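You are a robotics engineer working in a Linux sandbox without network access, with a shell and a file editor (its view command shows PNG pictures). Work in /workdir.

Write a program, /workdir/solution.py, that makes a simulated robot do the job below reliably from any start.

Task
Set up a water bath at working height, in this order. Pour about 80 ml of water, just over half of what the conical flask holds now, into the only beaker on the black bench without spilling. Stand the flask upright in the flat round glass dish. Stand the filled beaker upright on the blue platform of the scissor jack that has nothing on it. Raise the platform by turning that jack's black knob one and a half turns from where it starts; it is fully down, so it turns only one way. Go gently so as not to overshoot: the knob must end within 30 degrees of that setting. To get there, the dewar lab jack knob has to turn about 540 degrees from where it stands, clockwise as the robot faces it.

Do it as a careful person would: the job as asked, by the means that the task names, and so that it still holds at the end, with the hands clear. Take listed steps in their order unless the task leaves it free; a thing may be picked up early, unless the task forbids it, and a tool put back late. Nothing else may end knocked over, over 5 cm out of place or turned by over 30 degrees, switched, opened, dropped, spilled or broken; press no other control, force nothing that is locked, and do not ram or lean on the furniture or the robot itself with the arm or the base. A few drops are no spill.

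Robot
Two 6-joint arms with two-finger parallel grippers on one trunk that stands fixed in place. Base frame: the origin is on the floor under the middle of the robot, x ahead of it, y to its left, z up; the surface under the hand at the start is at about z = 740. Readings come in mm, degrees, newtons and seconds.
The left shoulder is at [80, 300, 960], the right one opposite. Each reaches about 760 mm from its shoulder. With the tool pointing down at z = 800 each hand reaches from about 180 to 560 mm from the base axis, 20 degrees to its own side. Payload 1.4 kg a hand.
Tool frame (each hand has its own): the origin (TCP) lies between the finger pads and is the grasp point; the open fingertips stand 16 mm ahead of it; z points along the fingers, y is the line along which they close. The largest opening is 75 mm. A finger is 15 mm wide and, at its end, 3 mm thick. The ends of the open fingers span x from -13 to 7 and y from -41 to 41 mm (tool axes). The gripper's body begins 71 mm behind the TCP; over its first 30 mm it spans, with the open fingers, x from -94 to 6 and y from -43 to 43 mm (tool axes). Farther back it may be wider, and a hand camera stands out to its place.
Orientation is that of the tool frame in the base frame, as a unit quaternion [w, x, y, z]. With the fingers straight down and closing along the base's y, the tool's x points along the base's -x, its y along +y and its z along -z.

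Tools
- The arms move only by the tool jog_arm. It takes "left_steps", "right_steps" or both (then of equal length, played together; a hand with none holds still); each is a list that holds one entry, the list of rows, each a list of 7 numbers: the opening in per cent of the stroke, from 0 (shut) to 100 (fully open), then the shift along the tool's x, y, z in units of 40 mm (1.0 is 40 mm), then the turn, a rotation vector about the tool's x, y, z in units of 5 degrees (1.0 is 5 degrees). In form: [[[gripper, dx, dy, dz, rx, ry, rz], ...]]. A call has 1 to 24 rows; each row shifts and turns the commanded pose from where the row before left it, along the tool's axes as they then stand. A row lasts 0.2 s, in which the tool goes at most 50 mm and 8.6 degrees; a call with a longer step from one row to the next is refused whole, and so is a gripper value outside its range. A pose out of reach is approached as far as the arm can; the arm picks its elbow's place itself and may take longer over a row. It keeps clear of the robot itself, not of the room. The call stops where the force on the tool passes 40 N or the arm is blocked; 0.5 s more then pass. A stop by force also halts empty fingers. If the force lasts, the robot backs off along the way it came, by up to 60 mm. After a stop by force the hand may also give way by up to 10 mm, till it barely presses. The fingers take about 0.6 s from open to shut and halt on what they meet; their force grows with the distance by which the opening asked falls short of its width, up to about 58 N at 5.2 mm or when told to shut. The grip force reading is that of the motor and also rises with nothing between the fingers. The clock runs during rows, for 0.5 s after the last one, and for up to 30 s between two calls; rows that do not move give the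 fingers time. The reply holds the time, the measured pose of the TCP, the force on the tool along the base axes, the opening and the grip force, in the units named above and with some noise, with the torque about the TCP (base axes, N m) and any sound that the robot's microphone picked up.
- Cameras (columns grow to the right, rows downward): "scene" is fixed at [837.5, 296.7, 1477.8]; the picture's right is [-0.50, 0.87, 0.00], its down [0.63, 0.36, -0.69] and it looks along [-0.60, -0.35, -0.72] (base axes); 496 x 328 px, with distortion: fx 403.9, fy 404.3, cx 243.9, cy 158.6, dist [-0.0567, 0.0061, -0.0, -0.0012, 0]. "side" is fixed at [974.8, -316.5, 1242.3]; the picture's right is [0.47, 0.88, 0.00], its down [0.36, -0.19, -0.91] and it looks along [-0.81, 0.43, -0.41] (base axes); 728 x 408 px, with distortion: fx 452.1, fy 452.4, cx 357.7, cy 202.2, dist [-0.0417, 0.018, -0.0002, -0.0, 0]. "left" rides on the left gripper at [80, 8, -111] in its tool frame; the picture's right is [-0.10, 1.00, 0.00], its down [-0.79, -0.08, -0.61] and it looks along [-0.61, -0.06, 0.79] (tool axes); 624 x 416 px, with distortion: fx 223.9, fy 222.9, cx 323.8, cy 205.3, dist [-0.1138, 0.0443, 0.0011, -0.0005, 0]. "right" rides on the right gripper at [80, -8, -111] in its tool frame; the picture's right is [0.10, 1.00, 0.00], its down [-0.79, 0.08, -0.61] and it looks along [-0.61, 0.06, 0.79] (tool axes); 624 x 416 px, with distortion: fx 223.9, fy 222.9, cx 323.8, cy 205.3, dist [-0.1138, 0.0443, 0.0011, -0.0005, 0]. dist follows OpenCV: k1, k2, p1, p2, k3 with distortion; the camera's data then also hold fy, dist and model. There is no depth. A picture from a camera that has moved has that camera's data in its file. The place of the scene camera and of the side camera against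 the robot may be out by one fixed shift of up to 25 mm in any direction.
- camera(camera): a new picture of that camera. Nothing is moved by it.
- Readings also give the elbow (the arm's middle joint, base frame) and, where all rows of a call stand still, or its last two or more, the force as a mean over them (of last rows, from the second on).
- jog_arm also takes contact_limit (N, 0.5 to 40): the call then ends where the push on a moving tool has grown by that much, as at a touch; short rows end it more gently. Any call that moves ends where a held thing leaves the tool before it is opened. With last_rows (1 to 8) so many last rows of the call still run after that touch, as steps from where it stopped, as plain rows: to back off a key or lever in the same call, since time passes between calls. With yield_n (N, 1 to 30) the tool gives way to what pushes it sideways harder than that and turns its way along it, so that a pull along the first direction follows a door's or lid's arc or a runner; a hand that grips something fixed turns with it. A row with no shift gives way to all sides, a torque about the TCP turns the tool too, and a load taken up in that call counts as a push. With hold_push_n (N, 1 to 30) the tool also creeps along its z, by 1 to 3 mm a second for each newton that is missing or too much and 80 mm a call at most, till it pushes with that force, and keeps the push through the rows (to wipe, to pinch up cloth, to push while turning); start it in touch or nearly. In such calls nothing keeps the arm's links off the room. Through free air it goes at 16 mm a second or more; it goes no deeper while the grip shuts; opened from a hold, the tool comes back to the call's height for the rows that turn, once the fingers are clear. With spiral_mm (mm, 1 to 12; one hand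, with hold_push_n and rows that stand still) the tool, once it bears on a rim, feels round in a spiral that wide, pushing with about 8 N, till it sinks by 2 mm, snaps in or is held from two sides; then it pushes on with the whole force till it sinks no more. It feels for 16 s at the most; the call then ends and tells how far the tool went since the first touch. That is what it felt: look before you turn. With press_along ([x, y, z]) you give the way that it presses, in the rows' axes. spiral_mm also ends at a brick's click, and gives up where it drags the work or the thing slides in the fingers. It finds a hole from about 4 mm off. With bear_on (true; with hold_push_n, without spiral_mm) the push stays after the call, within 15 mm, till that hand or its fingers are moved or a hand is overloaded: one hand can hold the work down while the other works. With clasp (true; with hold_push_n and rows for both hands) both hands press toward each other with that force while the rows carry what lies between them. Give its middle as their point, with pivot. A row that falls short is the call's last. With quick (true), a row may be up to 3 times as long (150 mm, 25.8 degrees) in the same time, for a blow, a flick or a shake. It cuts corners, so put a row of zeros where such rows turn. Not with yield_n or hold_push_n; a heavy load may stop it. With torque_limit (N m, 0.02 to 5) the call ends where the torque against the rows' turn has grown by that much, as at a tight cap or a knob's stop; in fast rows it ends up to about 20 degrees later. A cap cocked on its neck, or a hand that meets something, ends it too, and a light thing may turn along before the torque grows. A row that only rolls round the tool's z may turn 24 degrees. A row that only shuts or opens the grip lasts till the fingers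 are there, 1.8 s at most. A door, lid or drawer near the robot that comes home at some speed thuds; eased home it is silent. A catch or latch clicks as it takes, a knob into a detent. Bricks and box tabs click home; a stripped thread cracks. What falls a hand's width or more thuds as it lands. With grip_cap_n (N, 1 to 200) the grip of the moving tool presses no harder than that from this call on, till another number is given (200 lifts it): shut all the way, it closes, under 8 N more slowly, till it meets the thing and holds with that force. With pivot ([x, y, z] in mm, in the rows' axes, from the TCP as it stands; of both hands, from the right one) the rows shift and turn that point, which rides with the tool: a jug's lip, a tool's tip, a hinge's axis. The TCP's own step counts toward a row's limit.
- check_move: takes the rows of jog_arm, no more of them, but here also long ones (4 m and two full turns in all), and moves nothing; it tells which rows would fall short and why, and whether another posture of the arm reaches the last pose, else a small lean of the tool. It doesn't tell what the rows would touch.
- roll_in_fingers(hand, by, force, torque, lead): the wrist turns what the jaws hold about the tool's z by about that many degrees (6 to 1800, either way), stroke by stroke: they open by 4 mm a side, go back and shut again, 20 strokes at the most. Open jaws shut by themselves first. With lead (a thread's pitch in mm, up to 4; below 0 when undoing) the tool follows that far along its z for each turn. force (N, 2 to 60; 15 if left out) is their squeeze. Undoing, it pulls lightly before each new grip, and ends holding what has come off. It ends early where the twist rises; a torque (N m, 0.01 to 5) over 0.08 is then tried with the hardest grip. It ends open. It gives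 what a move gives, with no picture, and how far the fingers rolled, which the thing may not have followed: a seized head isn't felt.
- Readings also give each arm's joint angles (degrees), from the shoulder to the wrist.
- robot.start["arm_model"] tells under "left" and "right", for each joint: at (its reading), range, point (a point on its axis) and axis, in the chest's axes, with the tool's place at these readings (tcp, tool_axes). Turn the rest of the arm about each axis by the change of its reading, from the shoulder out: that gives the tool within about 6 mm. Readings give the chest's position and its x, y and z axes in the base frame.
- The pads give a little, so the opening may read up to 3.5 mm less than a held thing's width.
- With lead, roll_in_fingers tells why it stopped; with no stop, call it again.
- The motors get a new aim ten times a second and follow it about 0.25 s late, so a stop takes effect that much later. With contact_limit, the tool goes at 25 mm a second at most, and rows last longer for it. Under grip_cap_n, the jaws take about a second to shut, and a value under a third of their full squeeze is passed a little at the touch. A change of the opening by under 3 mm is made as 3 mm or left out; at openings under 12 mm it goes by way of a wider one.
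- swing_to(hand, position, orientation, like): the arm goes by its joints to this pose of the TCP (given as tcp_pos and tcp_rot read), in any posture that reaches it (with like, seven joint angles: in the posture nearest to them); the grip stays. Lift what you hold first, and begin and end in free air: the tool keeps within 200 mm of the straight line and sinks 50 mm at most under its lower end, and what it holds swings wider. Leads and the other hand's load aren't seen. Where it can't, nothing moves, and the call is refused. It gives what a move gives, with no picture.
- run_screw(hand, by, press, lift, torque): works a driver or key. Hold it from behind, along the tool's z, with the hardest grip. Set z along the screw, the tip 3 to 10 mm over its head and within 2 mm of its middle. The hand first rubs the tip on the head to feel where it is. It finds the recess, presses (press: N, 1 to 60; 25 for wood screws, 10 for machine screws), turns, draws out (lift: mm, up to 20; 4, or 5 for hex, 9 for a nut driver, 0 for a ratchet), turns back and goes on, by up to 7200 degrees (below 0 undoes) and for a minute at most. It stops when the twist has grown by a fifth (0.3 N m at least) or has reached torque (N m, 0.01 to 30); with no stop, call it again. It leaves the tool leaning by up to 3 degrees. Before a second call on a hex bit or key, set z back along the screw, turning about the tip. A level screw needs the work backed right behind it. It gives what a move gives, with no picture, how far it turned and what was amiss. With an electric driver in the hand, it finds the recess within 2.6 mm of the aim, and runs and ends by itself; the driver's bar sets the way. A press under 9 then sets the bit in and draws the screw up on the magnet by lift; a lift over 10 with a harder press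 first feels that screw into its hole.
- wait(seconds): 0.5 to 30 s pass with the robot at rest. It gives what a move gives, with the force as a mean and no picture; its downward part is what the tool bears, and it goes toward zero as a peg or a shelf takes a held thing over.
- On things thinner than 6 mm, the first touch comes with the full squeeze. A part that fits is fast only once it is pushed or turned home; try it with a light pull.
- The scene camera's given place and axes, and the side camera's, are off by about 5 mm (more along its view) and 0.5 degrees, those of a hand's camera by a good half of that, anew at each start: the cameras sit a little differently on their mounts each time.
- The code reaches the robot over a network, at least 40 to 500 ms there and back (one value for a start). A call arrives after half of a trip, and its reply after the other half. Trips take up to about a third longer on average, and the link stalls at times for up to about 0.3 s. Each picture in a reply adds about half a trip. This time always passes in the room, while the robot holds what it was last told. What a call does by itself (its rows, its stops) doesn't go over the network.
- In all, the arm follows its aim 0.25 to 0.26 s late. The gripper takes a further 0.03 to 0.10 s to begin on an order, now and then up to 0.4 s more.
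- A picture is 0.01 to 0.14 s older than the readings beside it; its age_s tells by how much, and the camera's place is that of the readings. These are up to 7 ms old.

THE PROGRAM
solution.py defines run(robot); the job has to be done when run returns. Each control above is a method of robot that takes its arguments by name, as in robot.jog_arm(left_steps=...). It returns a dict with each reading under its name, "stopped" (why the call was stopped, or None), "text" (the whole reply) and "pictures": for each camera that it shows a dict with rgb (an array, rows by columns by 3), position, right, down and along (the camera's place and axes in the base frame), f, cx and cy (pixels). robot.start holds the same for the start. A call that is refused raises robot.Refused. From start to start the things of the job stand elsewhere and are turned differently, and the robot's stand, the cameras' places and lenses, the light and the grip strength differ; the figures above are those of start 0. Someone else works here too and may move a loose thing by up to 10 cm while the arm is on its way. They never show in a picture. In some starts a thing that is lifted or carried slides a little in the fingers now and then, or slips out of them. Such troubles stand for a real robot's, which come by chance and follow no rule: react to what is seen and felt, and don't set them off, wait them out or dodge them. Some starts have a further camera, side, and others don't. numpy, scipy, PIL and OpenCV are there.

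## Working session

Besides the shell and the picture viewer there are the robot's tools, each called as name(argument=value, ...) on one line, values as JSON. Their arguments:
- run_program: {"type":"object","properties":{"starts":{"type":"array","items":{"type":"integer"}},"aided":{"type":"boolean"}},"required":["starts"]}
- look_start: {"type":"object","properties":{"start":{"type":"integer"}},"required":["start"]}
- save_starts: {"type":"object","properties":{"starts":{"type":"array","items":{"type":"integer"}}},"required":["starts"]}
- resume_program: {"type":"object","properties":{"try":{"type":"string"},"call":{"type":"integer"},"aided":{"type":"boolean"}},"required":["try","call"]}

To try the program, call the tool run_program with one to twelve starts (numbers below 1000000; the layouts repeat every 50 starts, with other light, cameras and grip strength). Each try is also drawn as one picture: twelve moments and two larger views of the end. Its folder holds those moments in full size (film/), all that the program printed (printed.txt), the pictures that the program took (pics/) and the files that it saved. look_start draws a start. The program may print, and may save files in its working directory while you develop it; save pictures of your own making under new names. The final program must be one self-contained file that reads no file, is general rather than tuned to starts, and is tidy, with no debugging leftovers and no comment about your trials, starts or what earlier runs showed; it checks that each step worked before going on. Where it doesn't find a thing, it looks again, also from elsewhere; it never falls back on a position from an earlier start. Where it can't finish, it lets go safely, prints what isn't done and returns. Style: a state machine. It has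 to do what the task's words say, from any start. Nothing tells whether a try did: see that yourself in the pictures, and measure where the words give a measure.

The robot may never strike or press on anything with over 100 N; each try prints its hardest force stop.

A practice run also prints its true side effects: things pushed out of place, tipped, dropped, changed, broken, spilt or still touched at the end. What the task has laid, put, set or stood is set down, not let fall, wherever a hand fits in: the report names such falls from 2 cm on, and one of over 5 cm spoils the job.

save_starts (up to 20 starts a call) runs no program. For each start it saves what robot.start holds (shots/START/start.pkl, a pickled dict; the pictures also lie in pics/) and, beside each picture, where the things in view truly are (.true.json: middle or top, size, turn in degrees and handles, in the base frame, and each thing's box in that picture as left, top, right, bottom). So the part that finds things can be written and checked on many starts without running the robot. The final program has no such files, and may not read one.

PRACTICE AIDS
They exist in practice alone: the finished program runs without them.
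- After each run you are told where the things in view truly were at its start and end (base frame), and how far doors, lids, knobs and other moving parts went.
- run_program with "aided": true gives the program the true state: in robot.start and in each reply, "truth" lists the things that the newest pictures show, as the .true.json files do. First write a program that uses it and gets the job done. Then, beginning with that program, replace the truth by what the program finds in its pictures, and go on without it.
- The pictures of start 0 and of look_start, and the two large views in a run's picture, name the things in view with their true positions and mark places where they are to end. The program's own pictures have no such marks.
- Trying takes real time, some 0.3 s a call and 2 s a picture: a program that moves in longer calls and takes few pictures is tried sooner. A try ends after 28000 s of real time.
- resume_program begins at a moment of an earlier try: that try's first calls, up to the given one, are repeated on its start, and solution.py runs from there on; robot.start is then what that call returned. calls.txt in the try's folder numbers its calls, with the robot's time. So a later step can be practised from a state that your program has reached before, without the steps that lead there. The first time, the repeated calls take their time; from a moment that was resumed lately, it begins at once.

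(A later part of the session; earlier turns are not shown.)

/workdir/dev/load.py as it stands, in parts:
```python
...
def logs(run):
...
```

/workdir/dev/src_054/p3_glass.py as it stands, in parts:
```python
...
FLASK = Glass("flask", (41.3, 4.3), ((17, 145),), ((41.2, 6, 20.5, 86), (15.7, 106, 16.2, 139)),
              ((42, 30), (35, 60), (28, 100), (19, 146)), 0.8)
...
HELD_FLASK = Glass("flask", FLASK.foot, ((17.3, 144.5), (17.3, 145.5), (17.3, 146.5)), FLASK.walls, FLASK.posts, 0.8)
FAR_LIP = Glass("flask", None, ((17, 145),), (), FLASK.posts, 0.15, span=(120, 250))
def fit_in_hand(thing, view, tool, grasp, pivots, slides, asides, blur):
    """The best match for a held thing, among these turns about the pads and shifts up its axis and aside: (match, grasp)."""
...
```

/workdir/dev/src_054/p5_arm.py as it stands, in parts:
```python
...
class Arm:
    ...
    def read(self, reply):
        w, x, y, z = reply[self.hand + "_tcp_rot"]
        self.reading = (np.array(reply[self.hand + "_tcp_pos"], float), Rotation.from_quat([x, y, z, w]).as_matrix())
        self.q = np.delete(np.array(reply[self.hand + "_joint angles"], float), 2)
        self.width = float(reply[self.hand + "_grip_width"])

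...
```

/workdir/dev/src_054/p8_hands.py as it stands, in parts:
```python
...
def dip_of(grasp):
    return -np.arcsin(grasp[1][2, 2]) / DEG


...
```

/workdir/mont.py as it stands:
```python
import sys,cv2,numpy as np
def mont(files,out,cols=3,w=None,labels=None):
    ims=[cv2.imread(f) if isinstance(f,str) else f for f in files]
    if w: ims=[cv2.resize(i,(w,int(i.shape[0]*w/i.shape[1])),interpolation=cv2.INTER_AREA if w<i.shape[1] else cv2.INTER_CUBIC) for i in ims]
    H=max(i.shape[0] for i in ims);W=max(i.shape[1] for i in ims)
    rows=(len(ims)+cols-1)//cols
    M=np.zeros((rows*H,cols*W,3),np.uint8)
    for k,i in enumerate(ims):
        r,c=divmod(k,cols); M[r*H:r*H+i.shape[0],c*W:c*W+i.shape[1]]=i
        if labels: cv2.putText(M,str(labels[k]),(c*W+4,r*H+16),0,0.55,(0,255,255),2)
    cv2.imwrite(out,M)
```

View /tmp/z.png

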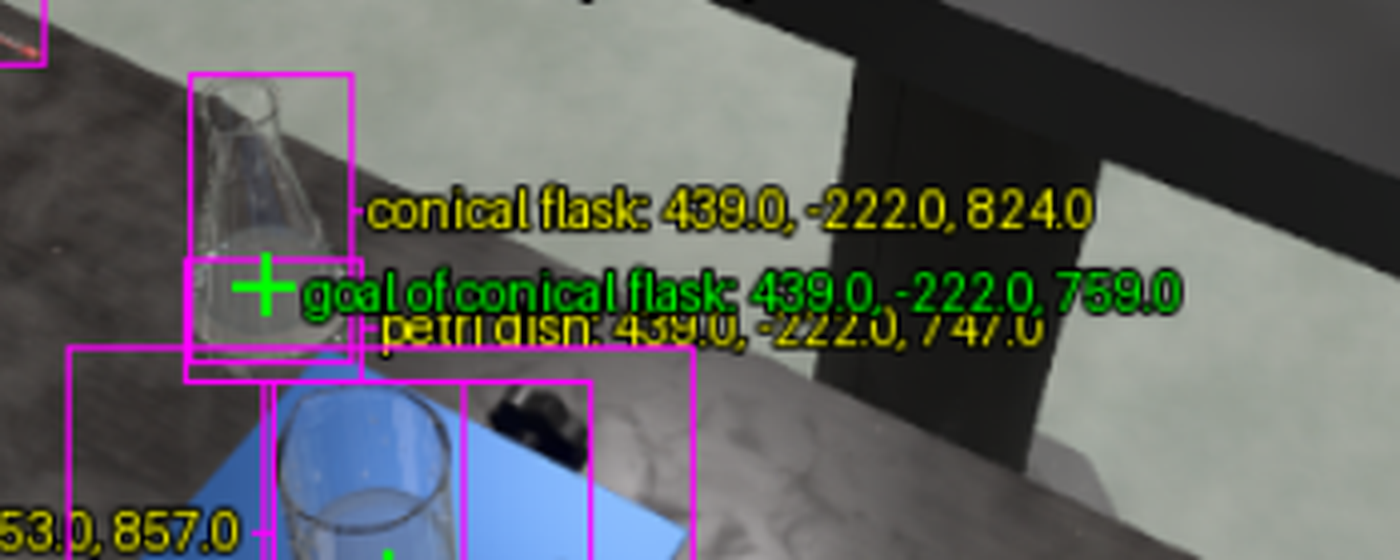

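```bash
cd /workdir && sed -n 1,64p runs/054_start170/trace.txt | grep -v " ML " | cut -c1-170; cat src/p3_glass.py
```

```text
  62 survey [] -> None {'flask': [632.5, -213.7, 740.0], 'beaker': [551.9, 279.4, 740.0], 'dish': [486.7, -352.7, 740.0]}
62 prepare [] -> next_step 
    69 spot ['beaker'] -> [553.93 280.67 740.  ] 
  69 locate ['beaker', 'left'] -> [553.93 280.67 740.  ] 
      74 spot ['beaker'] -> [555.93 283.42 740.  ] 
    90 FIT beaker foot shift [-3.6  0.  -1.3] ddip -4.0 m 0.82 true tilt 0
    90 FIT beaker foot shift [ 13.2  -1.  -12.3] ddip 12.0 m 0.33 true tilt 0
    90 check_grip ['left'] ->  [(69.1, np.float64(34.7))]
  90 take ['left', 'beaker', 35] -> None [(69.1, np.float64(34.7))]
    96 FIT beaker foot shift [-1.7  0.   0.1] ddip -2.0 m 0.79 true tilt 1
    96 FIT beaker foot shift [ 14.7  -1.  -19.6] ddip 12.0 m 0.23 true tilt 1
      106 touch_down ['left'] -> 738.6305922293656 
    106 lower ['left'] -> True 
    111 let_go ['left'] -> None [('conical', [633.0, -197.0, 812.0], 0), ('lab bea', [471.0, 236.0, 787.0], 0), ('petri d', [489.0, -342.0, 747.0], 0)]
  111 stand ['left'] -> None 
    114 spot ['beaker'] -> [483.52 226.55 740.  ] 
  114 locate ['beaker', 'left'] -> [483.52 226.55 740.  ] 
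114 arrange [] -> pour 
      120 spot ['flask'] -> [ 633.98 -213.66  740.  ] 
    138 FIT flask foot shift [-0.   0.   1.5] ddip 0.0 m 0.41 true tilt 1
    138 FIT flask foot shift [ -6.9  -1.  -14.8] ddip -3.0 m 0.14 true tilt 1
    138 check_grip ['right'] ->  [(36.1, np.float64(15.0))]
  138 take ['right', 'flask', 15] -> None [(36.1, np.float64(15.0))]
  158 FIT flask foot shift [6.  0.  1.6] ddip 3.0 m 0.55 true tilt 54
  158 FIT flask foot shift [ -7.    1.  -16.3] ddip -3.0 m 0.17 true tilt 54
  158 check_grip ['right'] ->  [(35.9, np.float64(15.0))]
158 FIT flask foot shift [5.9 0.  3.1] ddip 3.0 m 0.91 true tilt 54
158 FIT flask foot shift [6.  0.  2.1] ddip 3.0 m 0.55 true tilt 54
158 FIT flask foot shift [55.7  1.  19.8] ddip 30.0 m 0.46 true tilt 54
  159 spot ['beaker'] -> [485.77 229.55 740.  ] 
  257 fill [] -> True 
265 FIT flask foot shift [12.1  0.   1.6] ddip 6.0 m 0.56 true tilt 48
265 FIT flask foot shift [18.2 -1.   1.4] ddip 9.0 m 0.43 true tilt 48
265 FIT flask foot shift [46.2  1.  12.7] ddip 24.0 m 0.49 true tilt 48
265 pour [] -> put_flask_back 


# ---------------------------------------------------------------- glassware

class Glass:
    """A round glass thing.

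    `foot`, if any, is the ring (radius, height) whose near half stands out bright against the bench, `rings` are seen
    over `span` degrees from their nearest point, `walls` are the straight runs (r0, z0, r1, z1) of its outline, and
    `posts` (radius, top) enclose it.
    """

    def __init__(self, name, foot, rings, walls, posts, threshold, span=(0, 360)):
        self.name, self.foot, self.walls, self.posts, self.threshold = name, foot, walls, posts, threshold
        self.radius, self.height = max(posts)[0], posts[-1][1]
        near_half = [(*foot, a) for a in np.linspace(-75, 75, 24)] if foot else []
        self.on_foot = np.s_[:, :len(near_half)]
        self.arcs = np.array(near_half + [(r, z, a + 9 * i) for i, (r, z) in enumerate(rings)
                                          for a in np.linspace(*span, int(0.8 * r), endpoint=False)]).T
        self.wall = np.array([(r0 + (r1 - r0) * t, z0 + (z1 - z0) * t, (r1 - r0) / (z1 - z0), side)
                              for r0, z0, r1, z1 in walls for t in np.linspace(0, 1, int((z1 - z0) / 7))
                              for side in (1, -1)]).reshape(-1, 4).T

    def outline(self, eyes):
        """Points and directions of its visible lines, foot first, in its own axes, for each of these eye points."""
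        facing = np.arctan2(eyes[:, 1:2], eyes[:, :1])
        r, z, a = self.arcs
        a = facing + a * DEG
        arcs = np.stack([r * np.cos(a), r * np.sin(a), z + 0 * a, -np.sin(a), np.cos(a), 0 * a], -1)
        r, z, slope, side = self.wall
        a = facing + side * np.arccos(np.clip((r + slope * (eyes[:, 2:] - z)) / np.hypot(eyes[:, :1], eyes[:, 1:2]), -1, 1))
        walls = np.stack([r * np.cos(a), r * np.sin(a), z + 0 * a, slope * np.cos(a), slope * np.sin(a), 1 + 0 * a], -1)
        lines = np.concatenate([arcs, walls], 1)
        return lines[..., :3], lines[..., 3:]

    def hide_in(self, view, pose):
        """Masks the thing in a picture, so that it is not taken for another."""
        place, axes = pose
        view.hide(view.project(self.outline((view.p - place)[None] @ axes)[0][0] @ axes.T + place))

    def balls(self):
        """Balls (x, y, z, radius) that cover it, in its own axes."""
        return np.array([(*((r - 12) * heading(a) + z * UP), 12) for (r, _), z in zip(self.posts, (12, 42, 78, 132))
                         for a in range(0, 360, 45)])

    def match(self, views, places, blur, axes=np.eye(3)):
        """How well the pictures show the thing with its foot at each of these places: about 0 (not at all) to 1."""
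        total, count = np.zeros(len(places)), np.zeros(len(places))
        for view in views:
            points, tangents = self.outline((view.p - places) @ axes)
            points = points @ axes.T + places[:, None]
            uv = view.project(points)
            along = view.project(points + tangents @ axes.T) - uv
            along = np.exp(1j * np.arctan2(along[..., 1], along[..., 0]))
            lines, steps = view.grain(blur)
            fit = (sample(lines, uv) / along ** 2).real
            fit[self.on_foot] += (1j * sample(steps, uv[self.on_foot]) / along[self.on_foot]).real
            shown = view.shows(uv)
            total += (fit * shown).sum(1)
            count += shown.sum(1)
        return total / np.maximum(count, 0.75 * points.shape[1] * np.sqrt(len(views)))

    def refine(self, views, place, axes=np.eye(3)):
        for half, cell in ((4.0, 1.0), (1.0, 0.25)):
            places = plan_grid(place, half, cell, place[2]).reshape(-1, 3)
            score = self.match(views, places, 0.8, axes)
            place = places[score.argmax()]
        return place, float(score.max())

    def search(self, views, places, axes=np.eye(3)):
        """The best of these places for the thing, refined: (place, match)."""
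        score = np.concatenate([self.match(views, part, 1.6, axes) for part in np.array_split(places, len(places) // 2000 + 1)])
        found = []
        for _ in range(3):
            peak = places[score.argmax()]
            found.append(self.refine(views, peak, axes))
            score[np.linalg.norm(places - peak, axis=1) < 9] = -1
        return max(found, key=lambda f: f[1])

    def fit_lean(self, views, place):
        """How the thing stands near a place: (match, its foot, its lean as a rotation vector)."""
        best = (0.0, place, np.zeros(3))
        for half, cell, steepest, step, blur in ((15.0, 3.0, 15, 3, 1.6), (3.0, 1.0, 2, 1, 0.8)):
            places, fits = plan_grid(best[1], half, cell, place[2]).reshape(-1, 3), []
            for lean in plan_grid(best[2], steepest, step, 0).reshape(-1, 3):
                score = self.match(views, places, blur, turn(lean))
                fits.append((float(score.max()), places[score.argmax()], lean))
            best = max(fits, key=lambda fit: fit[0])
        return best


FLASK = Glass("flask", (41.3, 4.3), ((17, 145),), ((41.2, 6, 20.5, 86), (15.7, 106, 16.2, 139)),
              ((42, 30), (35, 60), (28, 100), (19, 146)), 0.8)
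BEAKER = Glass("beaker", (33.8, 3.8), ((34.6, 95.8),), ((33.9, 8, 34.1, 90),), ((35, 30), (35, 60), (38, 96)), 0.62)
DISH = Glass("dish", (43.2, 3), ((43, 2.5), (43.2, 15)), (), ((45, 15),), 0.56)
HELD_FLASK = Glass("flask", FLASK.foot, ((17.3, 144.5), (17.3, 145.5), (17.3, 146.5)), FLASK.walls, FLASK.posts, 0.8)
FAR_LIP = Glass("flask", None, ((17, 145),), (), FLASK.posts, 0.15, span=(120, 250))


def fit_in_hand(thing, view, tool, grasp, pivots, slides, asides, blur):
    """The best match for a held thing, among these turns about the pads and shifts up its axis and aside: (match, grasp)."""
    shifted = grasp[0] + np.array([slide * grasp[1][:, 2] + (0, aside, 0) for slide in slides for aside in asides])
    fits = []
    for pivot in pivots:
        places, axes = shifted @ rot_y(pivot).T, rot_y(pivot) @ grasp[1]
        score = thing.match([view], tool[0] + places @ tool[1].T, blur, tool[1] @ axes)
        fits.append((float(score.max()), (places[score.argmax()], axes)))
    return max(fits, key=lambda fit: fit[0])


class LevelGauge:
    """Reads the beaker's content from the far edge of the water's surface, against pictures taken before the pour.

    Where the water has risen the far wall looks lighter or darker than it did; drops above it show only as thin streaks.
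    """

    HEIGHTS = np.arange(-3, 62, 0.25)
    INNER_RADIUS = 33.3
    ML_PER_MM = np.pi * INNER_RADIUS ** 2 / 1000

    def __init__(self, views, place, held):
        self.place, self.held, self.floor = place, held, 3.5
        self.before = np.mean([self.wall(view) for view in views], axis=0)
        if not held:
            fading = -np.median(ndimage.gaussian_filter1d(self.before, 4, axis=0, order=1), axis=1)
            self.floor = self.HEIGHTS[np.where((self.HEIGHTS > 0) & (self.HEIGHTS < 6), fading, -np.inf).argmax()]

    def wall(self, view):
        """The far wall's brightness by height and direction."""
        around = np.array([heading(azimuth(self.place - view.p) + a) for a in np.linspace(-55, 55, 45)])
        uv = view.project(self.place + self.INNER_RADIUS * around + self.HEIGHTS[:, None, None] * UP)
        return sample(view.rgb.astype(np.float32).mean(2) + 2, uv)

    def millilitres(self, view):
        wall = self.wall(view)
        dry, above = self.HEIGHTS > 42, self.HEIGHTS > self.floor + self.held / self.ML_PER_MM + 1.5
        exposure = np.median((wall / self.before)[dry])
        change = np.percentile(abs(ndimage.gaussian_filter(wall / exposure - self.before, (2, 1))), 40, axis=1)
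        change -= np.median(change[dry])
        plateau = change[above & ~dry].max(initial=0)
        if plateau < 0.13 * np.percentile(self.before, 30):
            return self.held
        wet = np.minimum(change / plateau, 0.8) - 0.4
        return self.ML_PER_MM * (self.HEIGHTS[above][np.cumsum(wet[above]).argmax()] - self.floor)
```

```bash
cd /workdir && grep " ML " runs/054_start170/trace.txt | awk '{print $1,$3,$7,$9}' | uniq -f2 | tr '\n' ';'; echo; python3 - <<'E'
import glob,re,collections
H=collections.Counter()
for f in sorted(glob.glob('/workdir/runs/0[3-5]*/trace.txt')):
    L=open(f).read().split('\n')
    for i,l in enumerate(L):
        if l.endswith('pour [] -> put_flask_back ') :
            t=[re.findall(r'true tilt (\S+)',x)[0] for x in L[i+1:i+3] if 'FIT' in x]
            if t and int(f.split('/')[-2][:3])>=39:
                H[t[0]]+=1
                if t[0]!='None' and int(t[0])>6: print(f.split('/')[-2],t[0],[re.findall(r'ddip (\S+) m (\S+) true tilt (\S+)',x)[0] for x in L[i-3:i] if 'FIT' in x])
print(sorted(H.items()))
E
```

```text
168 0.0 71.7 69;172 0.0 73.6 71;176 0.0 75.4 73;179 0.0 77.5 75;183 0.0 79.2 77;187 0.0 80.6 78;190 0.0 82.8 75;194 0.0 84.6 77;198 0.0 86.0 78;202 0.0 87.9 80;205 13.1 90.0 82;209 28.7 91.4 84;212 36.6 92.5 85;216 36.6 93.9 86;219 56.6 95.4 87;224 72.3 96.3 88;229 78.4 96.7 89;237 73.2 90.0 82;244 73.2 96.9 89;249 81.9 97.5 90;257 75.8 90.9 83;
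039_start126 11 [('15.0', '0.72', '49'), ('9.0', '0.65', '49'), ('33.0', '0.59', '49')]
044_start104 8 [('15.0', '0.45', '52'), ('3.0', '0.50', '52'), ('30.0', '0.47', '52')]
044_start107 7 [('15.0', '0.39', '51'), ('6.0', '0.44', '51'), ('27.0', '0.41', '51')]
044_start109 36 [('33.0', '0.64', '54'), ('0.0', '0.37', '54'), ('39.0', '0.62', '54')]
046_start158 7 [('6.0', '0.77', '52'), ('9.0', '0.45', '52'), ('30.0', '0.55', '52')]
046_start161 7 [('3.0', '0.73', '50'), ('9.0', '0.50', '50'), ('39.0', '0.53', '50')]
054_start170 14 [('6.0', '0.56', '48'), ('9.0', '0.43', '48'), ('24.0', '0.49', '48')]
[('0', 3), ('1', 14), ('11', 1), ('14', 1), ('2', 11), ('3', 9), ('36', 1), ('4', 5), ('5', 7), ('6', 3), ('7', 3), ('8', 1)]
```

```bash
cd /workdir && cat dev/load.py dev/devlib.py; cat dev/pv.py | head -40
```

```text
import sys,pickle,json,glob,os,time
sys.path.insert(0,'/workdir')
from mont import mont
for f in sorted(glob.glob('/workdir/src/p*.py')): exec(compile(open(f).read(),f,'exec'))
np.set_printoptions(precision=2,suppress=True,linewidth=170)
def start_truth(s):
    T={}
    for f in glob.glob(f'/workdir/shots/{s%50}/pics/*.true.json'):
        for t in json.load(open(f))['things']: T.setdefault(t['name'],t)
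    return T
def bgr(v,g=.7): return (255*(v.rgb[:,:,::-1]/255.)**g).astype(np.uint8)
def logs(run):
    if isinstance(run,int): run=os.path.basename(glob.glob(f'/workdir/runs/{run:03d}_*')[0])
    D=pickle.load(open(f'/workdir/runs/{run}/log.pkl','rb'))
    L=D if isinstance(D,list) else D['views']
    for l in L:
        v=View.__new__(View);v.__dict__.update(l['v']);l['v']=v
        if v.rgb.ndim<3: v.rgb=cv2.imdecode(v.rgb,1);v.free=np.unpackbits(v.free).reshape(v.rgb.shape[:2])>0
    if isinstance(D,list): return L
    D['jack']=Jack(*D['jack']);D['start']=int(run.split('start')[1]);return D
def tru(s,jack):
    T=start_truth(s);J=T['dewar lab jack top'];tj=Jack(J['top'][0],J['top'][1],J['yaw']+90)
    return {k:at_height(jack.to_base(tj.to_own(np.array(T[n]['centre'])+(2*heading(T[n]['yaw']) if k=='beaker' else 0))),BENCH) for k,n in (('flask','conical flask'),('beaker','lab beaker'),('dish','petri dish'))}
def rect(v,o,ex,ey,xr,yr,sc,g=.7):
    X,Y=np.meshgrid(np.arange(*xr,1/sc),np.arange(yr[1],yr[0],-1/sc));uv=v.project(o+X[...,None]*ex+Y[...,None]*ey).astype(np.float32)
    im=cv2.remap(bgr(v,g),uv[...,0],uv[...,1],cv2.INTER_CUBIC)
    for x in range(int(np.ceil(xr[0]/10))*10,int(xr[1]),10): cv2.line(im,(int((x-xr[0])*sc),0),(int((x-xr[0])*sc),12),(0,255,0));cv2.putText(im,str(x),(int((x-xr[0])*sc)-8,24),0,.35,(0,255,0))
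    for y in range(int(np.ceil(yr[0]/10))*10,int(yr[1]),10): cv2.line(im,(0,int((yr[1]-y)*sc)),(12,int((yr[1]-y)*sc)),(0,255,0));cv2.putText(im,str(y),(14,int((yr[1]-y)*sc)+4),0,.35,(0,255,0))
    return im
GL={'flask':FLASK,'beaker':BEAKER,'dish':DISH}
def tru_at(D,l):
    T=start_truth(D['start']);J=T['dewar lab jack top'];tj=Jack(J['top'][0],J['top'][1],J['yaw']+90);o=tru(D['start'],D['jack'])
    for r in D['q']:
        if r['t']>l['t']: break
        for t in r['truth'] or []:
            for k,n in (('flask','conical flask'),('beaker','lab beaker'),('dish','petri dish')):
                if t['name']==n: o[k]=D['jack'].to_base(tj.to_own(np.array(t['centre'])+(2*heading(t['yaw']) if k=='beaker' else 0)))-UP*{'flask':72.4,'beaker':47.4,'dish':7}[k]
    return o
def draw(v,g,p,axes=np.eye(3),im=None,col=(0,255,0),sc=1):
    im=cv2.resize(bgr(v),None,fx=sc,fy=sc,interpolation=cv2.INTER_CUBIC) if im is None else im
    P,_=g.outline(((v.p-p)@axes)[None])
    for u in v.project(P[0]@axes.T+p): cv2.circle(im,tuple(((u+.5)*sc).astype(int).tolist()),1 if sc>1 else 0,col,-1)
    return im


import pickle,time
LOG=[];LAST=[{}];QLOG=[];LAST=[{}];TAG=['']
np.set_printoptions(precision=2,suppress=True,linewidth=170)
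_look=Arm.glance
def look(self,*a,**k):
    v=_look(self,*a,**k);c=copy.copy(v);c.layers={};c.free=np.packbits(c.free);c.rgb=cv2.imencode('.png',c.rgb)[1];LOG.append(dict(tag=TAG[0],v=c,truth=LAST[0].get('truth'),t=LAST[0]['time_s'],pose=self.pose,width=self.width,grasp=self.grasp if self.thing else None,thing=self.thing and self.thing.name));return v
Arm.glance=look
_look2=Arm.look
def look2(self,*a,**k):
    v=_look2(self,*a,**k);l=LOG[-1];l['v'].p,l['v'].R,l['v'].slack=v.p,v.R,v.slack;l['pose']=self.pose;j=self.calibration.jack;l['jack']=j and (*j.origin[:2],j.yaw);return v
Arm.look=look2
_read0=Arm.read
def read0(self,reply):
    _read0(self,reply);self.reply=reply;self.force=np.array(reply.get(self.hand+'_mean force',reply[self.hand+'_contact_force']),float)
Arm.read=read0
_send=Arm._send
def send(self,commands,**k):
    r=_send(self,commands,**k)
    QLOG.append(dict(tag=TAG[0],hand=self.hand,cmd=inverse(self.hand,self.command),q=self.q,target=self.target,dir=self.direction,sag=self.sag,n=len(commands),force=self.force,t=self.reply['time_s'],width=self.width,truth=self.reply.get('truth'),pose=self.pose,stopped=r,grasp=self.grasp if self.thing else None,mass=self.mass,aim=self.aim,gf=self.reply.get(self.hand+'_gripper_force')));return r
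Arm._send=send
def dump(rig):
    out=[]
    for l in LOG:
        out.append({**l,'v':l['v'].__dict__})
    j=rig.jack
    pickle.dump(dict(views=out,q=QLOG,jack=(*j.origin[:2],j.yaw),errors=rig.calibration.errors),open('log.pkl','wb'))
NAMES=(('flask','conical flask'),('beaker','lab beaker'),('dish','petri dish'))
def truth(r,name): return next((t for t in r.get('truth',[]) if t['name']==name),None)
def true_jack(robot):
    J=truth(robot.start,'dewar lab jack top');return Jack(J['top'][0],J['top'][1],J['yaw']+90)
def true_places(rig,r):
    tj=true_jack(rig.robot);o={}
    for k,n in NAMES:
        t=truth(r,n)
        if t: o[k]=at_height(rig.jack.to_base(tj.to_own(np.array(t['centre'])+(2*heading(t['yaw']) if k=='beaker' else 0))),BENCH)
    return o
def tell(rig,tag,h='right'):
    a=rig.arms[h];r=a.reply;o=[]
    for t in r.get('truth',[]):
        if t['name'] in('conical flask','lab beaker','petri dish'): o.append((t['name'][:7],t['centre'],t['tilt']))
        if t['name']=='dewar lab jack knob': o.append(('knob',t['now']))
    print(tag,'t',r['time_s'],'err',a.pose[0]-a.aim[0],'dq',a.q-a.target,'w',a.width,'F',a.force,o)
class Spy:
    def __init__(s,r): s.r=r;s.start=r.start;s.Refused=r.Refused
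    def __getattr__(s,n):
        f=getattr(s.r,n)
        def g(**k):
            r=f(**k);LAST[0]={**LAST[0],**r};return r
        return g
exec(open('/workdir/dev/load.py').read())
ims=[]
for run in sys.argv[1:]:
    D=logs(run);L=[l for l in D['views'] if 'fill' in l['tag']]
    own=[l for l in L if l['grasp'] is not None];oth=[l for l in L if l['grasp'] is None]
    l=own[len(own)*3//5];o=min(oth,key=lambda x:abs(x['t']-l['t']))
    p,R=compose(l['pose'],l['grasp']);im=draw(l['v'],FLASK,p,R);cv2.putText(im,'%s %.0f'%(run,l['t']),(5,15),0,.5,(0,255,255))
    u=o['v'].project((p+R@[0,0,145]-50*UP)[None])[0];x,y=np.clip(u.astype(int)-[104,69],0,[624-208,416-139])
    ims.append(np.hstack([im,cv2.resize(bgr(o['v'])[y:y+139,x:x+208],(624,416),interpolation=cv2.INTER_CUBIC)]))
cv2.imwrite('v/s.png',np.vstack(ims))
```

```bash
cd /workdir && cat > dev/pb.py <<'E'
exec(open('/workdir/dev/load.py').read())
out=[]
for d in sorted(glob.glob('/workdir/runs/0[3-5]*/log.pkl')):
    run=d.split('/')[-2]
    if int(run[:3])<39 or run[:3] in('047','048','049','050','051','052','053','042'): continue
    try: D=logs(run)
    except Exception as e: continue
    L=[l for l in D['views'] if l['tag'].startswith('put_flask_back') and l['grasp'] is not None and dip_of(l['grasp'])<32]
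    if not L: continue
    l=L[0];t=[x['tilt'] for x in l['truth'] or [] if x['name']=='conical flask']
    v=l['v'];v.layers={}
    r=[]
    for sh,bl in((HELD_FLASK,1.2),(FLASK,0.8),(FAR_LIP,.8)):
        m,g=fit_in_hand(sh,v,l['pose'],l['grasp'],range(-21,8,2),range(-3,4,1),(-1,0,1),bl);r+=[round(dip_of(g)-dip_of(l['grasp'])),round(m,2)]
    m0=fit_in_hand(HELD_FLASK,v,l['pose'],l['grasp'],(-3,0,3),range(-3,4,1),(-1,0,1),1.2)[0]
    out.append((t[0] if t else -1,run,r,round(m0,2)))
for o in sorted(out): print(*o)
E
OMP_NUM_THREADS=1 python3 dev/pb.py 2>&1 | tail -62
```

```text
0 039_start129 [-1, 0.35, -1, 0.37, -7, 0.49] 0.33
0 045_start153 [-3, 0.34, 1, 0.36, -1, 0.48] 0.34
1 040_start134 [1, 0.36, 13, 0.37, -3, 0.71] 0.35
1 040_start136 [-1, 0.34, -1, 0.36, -7, 0.53] 0.33
1 041_start139 [-1, 0.27, 15, 0.35, -3, 0.38] 0.27
1 041_start142 [-1, 0.36, 5, 0.42, 1, 0.37] 0.36
1 041_start143 [21, 0.37, 19, 0.42, 21, 0.54] 0.37
1 043_start140 [21, 0.33, 21, 0.41, 19, 0.55] 0.27
1 044_start101 [-1, 0.28, -3, 0.37, -5, 0.36] 0.28
1 044_start103 [-3, 0.4, -3, 0.41, 1, 0.49] 0.4
1 045_start151 [-3, 0.32, -1, 0.37, -3, 0.25] 0.32
1 045_start155 [1, 0.36, 1, 0.39, 19, 0.51] 0.36
1 046_start157 [5, 0.4, 5, 0.41, -7, 0.66] 0.38
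1 046_start165 [-1, 0.34, 5, 0.35, 3, 0.42] 0.34
1 054_start165 [-1, 0.3, 1, 0.34, 15, 0.21] 0.29
1 054_start171 [1, 0.35, 3, 0.39, 3, 0.36] 0.35
2 040_start130 [7, 0.28, 19, 0.36, -3, 0.52] 0.28
2 040_start132 [1, 0.36, 3, 0.4, -1, 0.4] 0.36
2 040_start133 [3, 0.35, 21, 0.42, 21, 0.42] 0.35
2 040_start135 [13, 0.19, 19, 0.32, 11, 0.11] 0.14
2 041_start141 [21, 0.41, 17, 0.45, -7, 0.29] 0.39
2 043_start144 [3, 0.27, 19, 0.36, -3, 0.3] 0.27
2 043_start146 [7, 0.37, 3, 0.36, 5, 0.5] 0.36
2 043_start148 [5, 0.41, 5, 0.45, 7, 0.39] 0.4
2 044_start106 [21, 0.39, 15, 0.38, 21, 0.48] 0.37
2 046_start160 [21, 0.4, 19, 0.42, 21, 0.63] 0.37
2 054_start168 [1, 0.39, 3, 0.43, 1, 0.42] 0.38
3 039_start125 [9, 0.29, 9, 0.32, 9, 0.37] 0.23
3 043_start147 [3, 0.31, 3, 0.38, 3, 0.1] 0.31
3 046_start159 [3, 0.32, 7, 0.39, -7, 0.32] 0.32
3 046_start162 [5, 0.37, 5, 0.42, 5, 0.26] 0.37
3 046_start164 [7, 0.28, 7, 0.35, 7, 0.05] 0.24
3 046_start166 [9, 0.36, 11, 0.41, 7, 0.39] 0.35
3 046_start167 [3, 0.31, 5, 0.37, 3, 0.3] 0.31
3 054_start169 [21, 0.39, 21, 0.46, 21, 0.63] 0.38
3 054_start172 [21, 0.46, 19, 0.46, -3, 0.58] 0.32
4 043_start145 [5, 0.38, 15, 0.42, 15, 0.41] 0.38
4 045_start152 [7, 0.33, 3, 0.38, -7, 0.25] 0.31
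4 045_start154 [5, 0.32, 3, 0.39, 5, 0.2] 0.29
4 046_start156 [5, 0.38, 19, 0.39, 3, 0.57] 0.38
4 054_start164 [11, 0.32, 9, 0.38, 9, 0.27] 0.25
5 039_start124 [17, 0.44, 17, 0.47, 21, 0.77] 0.36
5 039_start128 [21, 0.28, 21, 0.37, 19, 0.42] 0.18
5 044_start149 [9, 0.33, 9, 0.43, 3, 0.28] 0.32
5 045_start100 [-7, 0.18, 17, 0.28, 3, 0.23] 0.17
5 045_start150 [5, 0.28, 5, 0.34, 5, 0.16] 0.28
5 046_start163 [3, 0.35, 3, 0.4, 13, 0.5] 0.35
5 054_start173 [7, 0.42, 7, 0.43, 7, 0.51] 0.38
6 039_start119 [21, 0.34, 21, 0.4, 21, 0.56] 0.3
6 041_start138 [7, 0.42, 9, 0.46, 21, 0.48] 0.39
6 045_start109 [11, 0.3, 11, 0.36, 17, 0.11] 0.24
7 044_start107 [7, 0.4, 5, 0.4, 19, 0.62] 0.38
7 046_start158 [15, 0.35, 9, 0.39, 7, 0.23] 0.28
7 046_start161 [9, 0.42, 7, 0.42, 15, 0.76] 0.38
8 044_start104 [21, 0.44, 21, 0.51, 5, 0.52] 0.36
11 039_start126 [11, 0.47, 15, 0.51, 19, 0.63] 0.31
14 054_start170 [21, 0.47, 21, 0.51, 13, 0.41] 0.23
```

```bash
cd /workdir && cat src/p2_cal.py src/p4_knob.py
```

```text
# ---------------------------------------------------------------- pictures

class View:
    """A picture with its camera model. `p` and `R` are the best estimate of where the camera stood."""

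    def __init__(self, name, picture):
        self.name = name
        self.rgb = np.asarray(picture["rgb"])
        u, _, v = np.linalg.svd(np.array([picture["right"], picture["down"], picture["along"]], float).T)
        self.p, self.R = np.array(picture["position"], float), u @ v
        self.given = (self.p, self.R)
        self.f = np.array([picture["f"], picture.get("fy", picture["f"])], float)
        self.centre = np.array([picture["cx"], picture["cy"]], float)
        self.dist = np.array(picture.get("dist", np.zeros(5)), float)
        self.free = np.ones(self.rgb.shape[:2], bool)
        self.joints, self.slack, self.jack_marks = None, np.zeros(6), None
        self.layers = {}

    def shifted(self, x):
        other = copy.copy(self)
        other.p, other.R = self.p + x[:3], turn(x[3:]) @ self.R
        return other

    def distortion(self, x, y):
        k1, k2, p1, p2, k3 = self.dist
        r2 = np.minimum(x * x + y * y, 9.0)
        return (1 + r2 * (k1 + r2 * (k2 + r2 * k3)),
                2 * p1 * x * y + p2 * (r2 + 2 * x * x), p1 * (r2 + 2 * y * y) + 2 * p2 * x * y)

    def project(self, points):
        c = (np.asarray(points, float) - self.p) @ self.R
        z = np.maximum(c[..., 2], 1e-3)
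        x, y = np.clip(c[..., 0] / z, -9, 9), np.clip(c[..., 1] / z, -9, 9)
        g, dx, dy = self.distortion(x, y)
        return np.stack([x * g + dx, y * g + dy], -1) * self.f + self.centre

    def local_rays(self, uv):
        t = (np.asarray(uv, float) - self.centre) / self.f
        x, y = t[..., 0], t[..., 1]
        for _ in range(20):
            g, dx, dy = self.distortion(x, y)
            x, y = (x + (t[..., 0] - dx) / g) / 2, (y + (t[..., 1] - dy) / g) / 2
        return unit(np.stack([x, y, np.ones_like(x)], -1))

    def shows(self, uv):
        """Which of these pixels lie in the picture and are not masked."""
        h, w = self.free.shape
        inside = (uv[..., 0] > 2) & (uv[..., 0] < w - 3) & (uv[..., 1] > 2) & (uv[..., 1] < h - 3)
        return inside & self.free[np.clip(uv[..., 1], 0, h - 1).astype(int), np.clip(uv[..., 0], 0, w - 1).astype(int)]

    def hide(self, pixels):
        """Masks the convex hull of these pixels."""
        mask = np.zeros(self.free.shape, np.uint8)
        cv2.fillConvexPoly(mask, cv2.convexHull(np.clip(pixels, -2000, 2000).astype(np.int32)), 1)
        self.free = self.free & (cv2.dilate(mask, np.ones((9, 9), np.uint8)) == 0)

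    def hide_hand(self, opening):
        """Masks the fingers and the gripper's body, drawn from their outline in the tool's axes."""
        local = copy.copy(self)
        local.p, local.R = CAMERA_PLACE[self.name], CAMERA_AXES[self.name]
        g = opening / 2
        parts = [[(x, s * y, z) for x, y, z in ((8, g, 17), (-14, g, 17), (8, g + 4, 17), (8, g, -70),
                                               (8, g + 31, -56), (8, g + 31, -70), (-45, g, -56), (-45, g + 31, -56))]
                 for s in (1, -1)]
        parts.append([(x, y, z) for x in (-60, -5) for y in (-50, 50) for z in (-60, -130)])
        for part in parts:
            corners = np.array(part, float)
            mix = np.linspace(0, 1, 7)[:, None, None, None]
            self.hide(local.project((corners[:, None] * mix + corners[None] * (1 - mix)).reshape(-1, 3)))

    def layer(self, name):
        if name not in self.layers:
            rgb = cv2.GaussianBlur(self.rgb.astype(np.float32), (0, 0), 0.7)
            self.layers.update(blue=rgb[..., 2], blueness=rgb[..., 2] - rgb[..., 0],
                               paint=((rgb[..., 2] - rgb[..., 0] > 0.36 * rgb[..., 2] + 4)
                                      & (rgb[..., 2] - rgb[..., 1] > 0.17 * rgb[..., 2] + 2)).astype(np.float32),
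                               grey=np.sqrt(rgb.mean(2) + 8))
        return self.layers[name]

    def grain(self, blur):
        """Per pixel, as complex numbers of size 1 where distinct: the lines' doubled direction, and the way to the light."""
        if blur not in self.layers:
            grey = self.layer("grey")
            slope = cv2.Scharr(grey, -1, 1, 0) + 1j * cv2.Scharr(grey, -1, 0, 1)
            energy = ndimage.gaussian_filter(abs(slope) ** 2, blur)
            energy += 4 * np.percentile(energy[self.free], 25) + 1e-3
            self.layers[blur] = (ndimage.gaussian_filter(-slope ** 2, blur) / energy,
                                 ndimage.gaussian_filter(slope, blur) / np.sqrt(energy))
        return self.layers[blur]


def sample(image, uv):
    return ndimage.map_coordinates(image, [uv[..., 1], uv[..., 0]], order=1, mode="nearest")


def plan_grid(centre, half, cell, z):
    """Points of a level square at height z; rows run along x and columns along y."""
    s = np.arange(-half, half + cell / 2, cell)
    x, y = np.meshgrid(centre[0] + s, centre[1] + s, indexing="ij")
    return np.stack([x, y, np.full_like(x, z)], -1)


# ---------------------------------------------------------------- the jack, and the arms' calibration against it

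PLATE_HALF = np.array([91.5, 98.4])
PLATE_TOP, FOOT_TOP = BENCH + 56, BENCH + 3.5


class Jack:
    """The jack's place. Its own x points from the knob into the jack, its y to the left, and z is the base's."""

    def __init__(self, x, y, yaw):
        self.origin, self.yaw, self.R = np.array([x, y, 0.0]), yaw, rot_z(yaw)

    def to_base(self, points):
        return np.asarray(points, float) @ self.R.T + self.origin

    def to_own(self, points):
        return (np.asarray(points, float) - self.origin) @ self.R

    def edges(self, eye):
        """Ends of the four edges of the platform and the four of the foot, as their outline is seen from `eye`."""
        corners = np.array([[-1, -1], [1, -1], [1, 1], [-1, 1]]) * PLATE_HALF
        outward = np.array([[0, -1], [1, 0], [0, 1], [-1, 0]])
        near = ((self.to_own(eye)[:2] - corners) * outward).sum(1) > 0
        z = np.r_[PLATE_TOP - 1.0 * near, np.where(near, BENCH, FOOT_TOP)]
        ends = [self.to_base(np.c_[np.tile(c, (2, 1)), z]) for c in (corners, np.roll(corners, -1, 0))]
        return ends[0], ends[1], np.c_[np.tile(outward, (2, 1)), np.zeros(8)] @ self.R.T

    def covers(self, eye, points, z, margin):
        """Whether the sight lines to these points cross the plate at height z."""
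        hit = eye + (points - eye) * ((z - eye[2]) / (points[:, 2] - eye[2]))[:, None]
        return (abs(self.to_own(hit)[:, :2]) < PLATE_HALF + margin).all(1)

    def marks(self, view, reach, count=32):
        """Finds the plates' edges within `reach` pixels of where they are expected: (edge numbers, rays)."""
        a, b, outward = self.edges(view.p)
        edge = np.repeat(np.arange(8), count)
        points = a[edge] + (b - a)[edge] * np.tile(np.linspace(0.04, 0.96, count), 8)[:, None]
        margin = 3 + reach
        backed = (edge < 4) & self.covers(view.p, points, FOOT_TOP, margin)
        good = ~((edge >= 4) & self.covers(view.p, points, PLATE_TOP, margin)) & ~(backed & (reach > 4))
        uv = view.project(points)
        along = view.project(points + unit(b - a)[edge]) - uv
        normal = unit(np.c_[-along[:, 1], along[:, 0]] + 1e-9)
        normal *= -np.sign(((view.project(points + outward[edge]) - uv) * normal).sum(1))[:, None]
        steps = np.arange(-reach, reach + 0.01, 0.25)
        line = uv[:, None] + normal[:, None] * steps[:, None]
        rise = sample(view.layer("blueness"), line + normal[:, None]) - sample(view.layer("blueness"), line - normal[:, None])
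        best = rise.argmax(1)
        found = line[np.arange(len(edge)), best]
        good &= (rise.max(1) > 7) & (best > 0) & (best < len(steps) - 1) & view.shows(found)
        good &= sample(view.layer("paint"), found + 3 * normal) > 0.5
        return edge[good], view.local_rays(found[good])

    def misfit(self, view, marks):
        """Distances in pixels between found marks and the edges."""
        a, b, _ = self.edges(view.p)
        return (marks[1] @ view.R.T * unit(np.cross(a - view.p, b - view.p))[marks[0]]).sum(1) * view.f[0]


def find_platform(views, centre, half):
    """Best match of the platform's rectangle to the blue paint in these views: (Jack, share that is blue)."""
    cell = 4.0
    grid = plan_grid(centre, half, cell, PLATE_TOP)
    blue, seen = np.zeros(grid.shape[:2], np.float32), np.zeros(grid.shape[:2], np.float32)
    for view in views:
        uv = view.project(grid)
        shown, paint = view.shows(uv), sample(view.layer("paint"), uv)
        weight = shown * (1.0 if view.name in SIDE else 0.2 + 0.5 * paint)
        blue += weight * paint
        seen += weight
    vote = ((2 * blue - seen) / (seen + 0.3)).astype(np.float32)
    offsets = plan_grid((0, 0), 160, cell, 0)
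    best = (-np.inf,)
    for yaw in np.arange(-88.0, 90, 2):
        beyond = (abs(offsets @ rot_z(yaw))[..., :2] - PLATE_HALF).max(-1)
        inside = (beyond < 0).astype(np.float32)
        score = cv2.filter2D(vote, -1, inside - ((beyond >= 0) & (beyond < 16)), borderType=cv2.BORDER_CONSTANT)
        i = np.unravel_index(score.argmax(), score.shape)
        if score[i] > best[0]:
            best = (score[i], i, yaw, inside)
    _, i, yaw, inside = best
    share = cv2.filter2D((vote > 0).astype(np.float32), -1, inside / inside.sum(), borderType=cv2.BORDER_CONSTANT)[i]
    return Jack(grid[i][0], grid[i][1], yaw), float(share)


class Calibration:
    """Where the hands and their cameras truly are, fitted to the jack's edges in all pictures so far.

    Per arm: six joint offsets, a shift and turn of its root, and a shift and turn of the camera on its mount.
    Each picture has a little slack of its own on top of that.
    """

    SPREAD = np.r_[0.7, 0.7, 0.7, 2.2, 2.2, 2.2, 5, 3, 2, 0.3, 0.4, 0.3, 2, 2, 2, 0.3, 0.3, 0.3]
    SLACK = np.r_[0.7, 0.7, 0.7, 0.13, 0.13, 0.13]

    def __init__(self, jack=None):
        self.errors = {hand: np.zeros(18) for hand in SIDE}
        self.jack, self.views = jack, []

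    def merit(self):
        """How many marks in all its views the fit explains."""
        return sum((abs(self.jack.misfit(view, view.jack_marks)) < 1).sum() for view in self.views)

    def true_chain(self, hand, q, e=None):
        """The arm's points and the tool's axes at these joint readings, with its errors as fitted or as given."""
        e = self.errors[hand] if e is None else e
        (points, R), tilt = chain(hand, q + e[:6]), turn(e[9:12])
        return arm_root(hand) + e[6:9] + (points - arm_root(hand)) @ tilt.T, tilt @ R

    def true_pose(self, hand, q, e=None):
        points, R = self.true_chain(hand, q, e)
        return points[-1], R

    def joints_for(self, hand, pose):
        """The joint readings at which the tool truly has this pose, or None."""
        e = self.errors[hand]
        tilt = turn(e[9:12])
        q = inverse(hand, (arm_root(hand) + tilt.T @ (pose[0] - arm_root(hand) - e[6:9]), tilt.T @ pose[1]))
        return None if q is None else q - e[:6]

    def camera_pose(self, view, e):
        p0, R0 = forward(view.name, view.joints)
        p, R = self.true_pose(view.name, view.joints, e)
        return p + R @ (R0.T @ (view.given[0] - p0) + e[12:15]), R @ turn(e[15:18]) @ R0.T @ view.given[1]

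    def place(self, view):
        p, R = self.camera_pose(view, self.errors[view.name])
        view.p, view.R = p + view.slack[:3], turn(view.slack[3:]) @ R

    def lock_on(self, view, jack, spread):
        """Aligns one view by itself with the jack, from several first guesses; keeps the marks if they fit."""
        best = (0, None)
        guesses = [(0, 0, 0)] + ([] if spread < 1 else [(3, 0, 0), (-3, 0, 0), (0, 3, 0), (0, -3, 0)])
        prior = spread * np.r_[6, 6, 6, 3, 3, 3]
        for guess in guesses:
            x = np.r_[0, 0, 0, view.R @ np.array(guess, float)]
            for reach in (r for r in (24, 12, 6, 3, 2.5) if r <= 24 * spread):
                marks = jack.marks(view.shifted(x), reach)
                if len(marks[0]) < 20:
                    break
                x = least_squares(lambda y: np.r_[jack.misfit(view.shifted(y), marks), y / prior], x,
                                  loss="soft_l1" if reach > 20 else "cauchy", f_scale=reach / 5, max_nfev=12).x
            else:
                close = abs(jack.misfit(view.shifted(x), marks)) < 1.0
                merit = close.sum() - 2 * np.sum((x / prior) ** 2)
                if merit > best[0] and (np.bincount(marks[0][close] % 4, minlength=4) >= 6).sum() >= 2:
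                    best = (merit, (marks[0][close], marks[1][close]))
        view.jack_marks = best[1] if best[0] >= 25 else None
        return view.jack_marks is not None

    def add(self, view, spread):
        """Places a new view, and learns from it if it shows the jack."""
        self.place(view)
        if self.jack is not None and self.lock_on(view, self.jack, spread):
            kept = copy.copy(view)
            kept.rgb, kept.free, kept.layers = None, None, {}
            self.views.append(kept)
            self.solve()
            view.p, view.R, view.slack = kept.p, kept.R, kept.slack

    def solve(self, rounds=4):
        first = {"left": 3, "right": 21}
        for _ in range(rounds):
            n = 39 + 6 * len(self.views)
            weight = 1 / np.r_[1e3, 1e3, 1e3, self.SPREAD, self.SPREAD, np.tile(self.SLACK, len(self.views))] ** 2
            state = np.concatenate([np.zeros(3), self.errors["left"], self.errors["right"]] + [v.slack for v in self.views])
            for k, view in enumerate(self.views):
                weight[39 + 6 * k:45 + 6 * k] /= 1 + np.sum((view.slack / self.SLACK) ** 2) / 15
            normal, pull = np.diag(weight), -weight * state
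            for k, view in enumerate(self.views):
                e, jack = self.errors[view.name], self.jack
                r = jack.misfit(view, view.jack_marks)
                by_pose = np.array([jack.misfit(view.shifted(d), view.jack_marks) - r for d in np.eye(6) * 0.01]).T / 0.01
                by_jack = np.array([Jack(*(np.r_[jack.origin[:2], jack.yaw] + d)).misfit(view, view.jack_marks) - r
                                    for d in np.eye(3) * 0.01]).T / 0.01
                if "sensitivity" not in view.layers:
                    p0, R0 = self.camera_pose(view, e)
                    view.layers["sensitivity"] = np.array([np.r_[p - p0, turn_of(R @ R0.T)] for p, R in (
                        self.camera_pose(view, e + d) for d in np.eye(18) * 0.01)]).T / 0.01
                J = np.zeros((len(r), n))
                J[:, :3], J[:, 39 + 6 * k:45 + 6 * k] = by_jack, by_pose
                J[:, first[view.name]:first[view.name] + 18] = by_pose @ view.layers["sensitivity"]
                w = 1 / 0.6 ** 2 / (1 + (r / max(0.6, 1.5 * np.median(abs(r)))) ** 2)
                normal += J.T @ (J * w[:, None])
                pull -= J.T @ (r * w)
            step = np.linalg.solve(normal, pull)
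            self.jack = Jack(*(np.r_[self.jack.origin[:2], self.jack.yaw] + step[:3]))
            for hand, i in first.items():
                self.errors[hand] = self.errors[hand] + step[i:i + 18]
            for k, view in enumerate(self.views):
                view.slack = view.slack + step[39 + 6 * k:45 + 6 * k]
                self.place(view)


# ---------------------------------------------------------------- the knob

KNOB_X, KNOB_Z, KNOB_RISE = -125.5, BENCH + 28, 6.7 / 540
KNOB_FACE, LOBES = -133.0, 7


def lobe_phase(view, jack, height):
    """Fits the dark star of the knob's face: (a lobe's angle clockwise from straight up, match from 0 to 1)."""
    cell, half = 0.5, 36.0
    face = plan_grid((0, 0), half, cell, 0)
    right, up = face[..., 0], face[..., 1]
    grey = sample(view.layer("grey"), view.project(jack.to_base(np.stack([KNOB_FACE + 0 * up, -right, height + up], -1))))
    radius, angle = np.hypot(right, up), np.arctan2(right, up)
    dark = np.percentile(grey[radius < 20], 40)
    light = np.clip((grey - dark) / (0.25 * dark), 0, 1).astype(np.float32)
    inner, best = slice(12, -12), (0.0, -1.0)
    for phase in np.arange(0, 360 / LOBES, 1.0):
        beyond = (radius - 22 - 2 * np.cos(LOBES * (angle - phase * DEG)))[inner, inner]
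        edge = (beyond * np.exp(-(beyond / 3) ** 2)).astype(np.float32)
        edge = np.maximum(edge, 0) / edge[edge > 0].sum() - np.minimum(edge, 0) / edge[edge < 0].sum()
        match = float(cv2.matchTemplate(light, edge, cv2.TM_CCORR).max())
        if match > best[1]:
            best = (phase, match)
    return best
```

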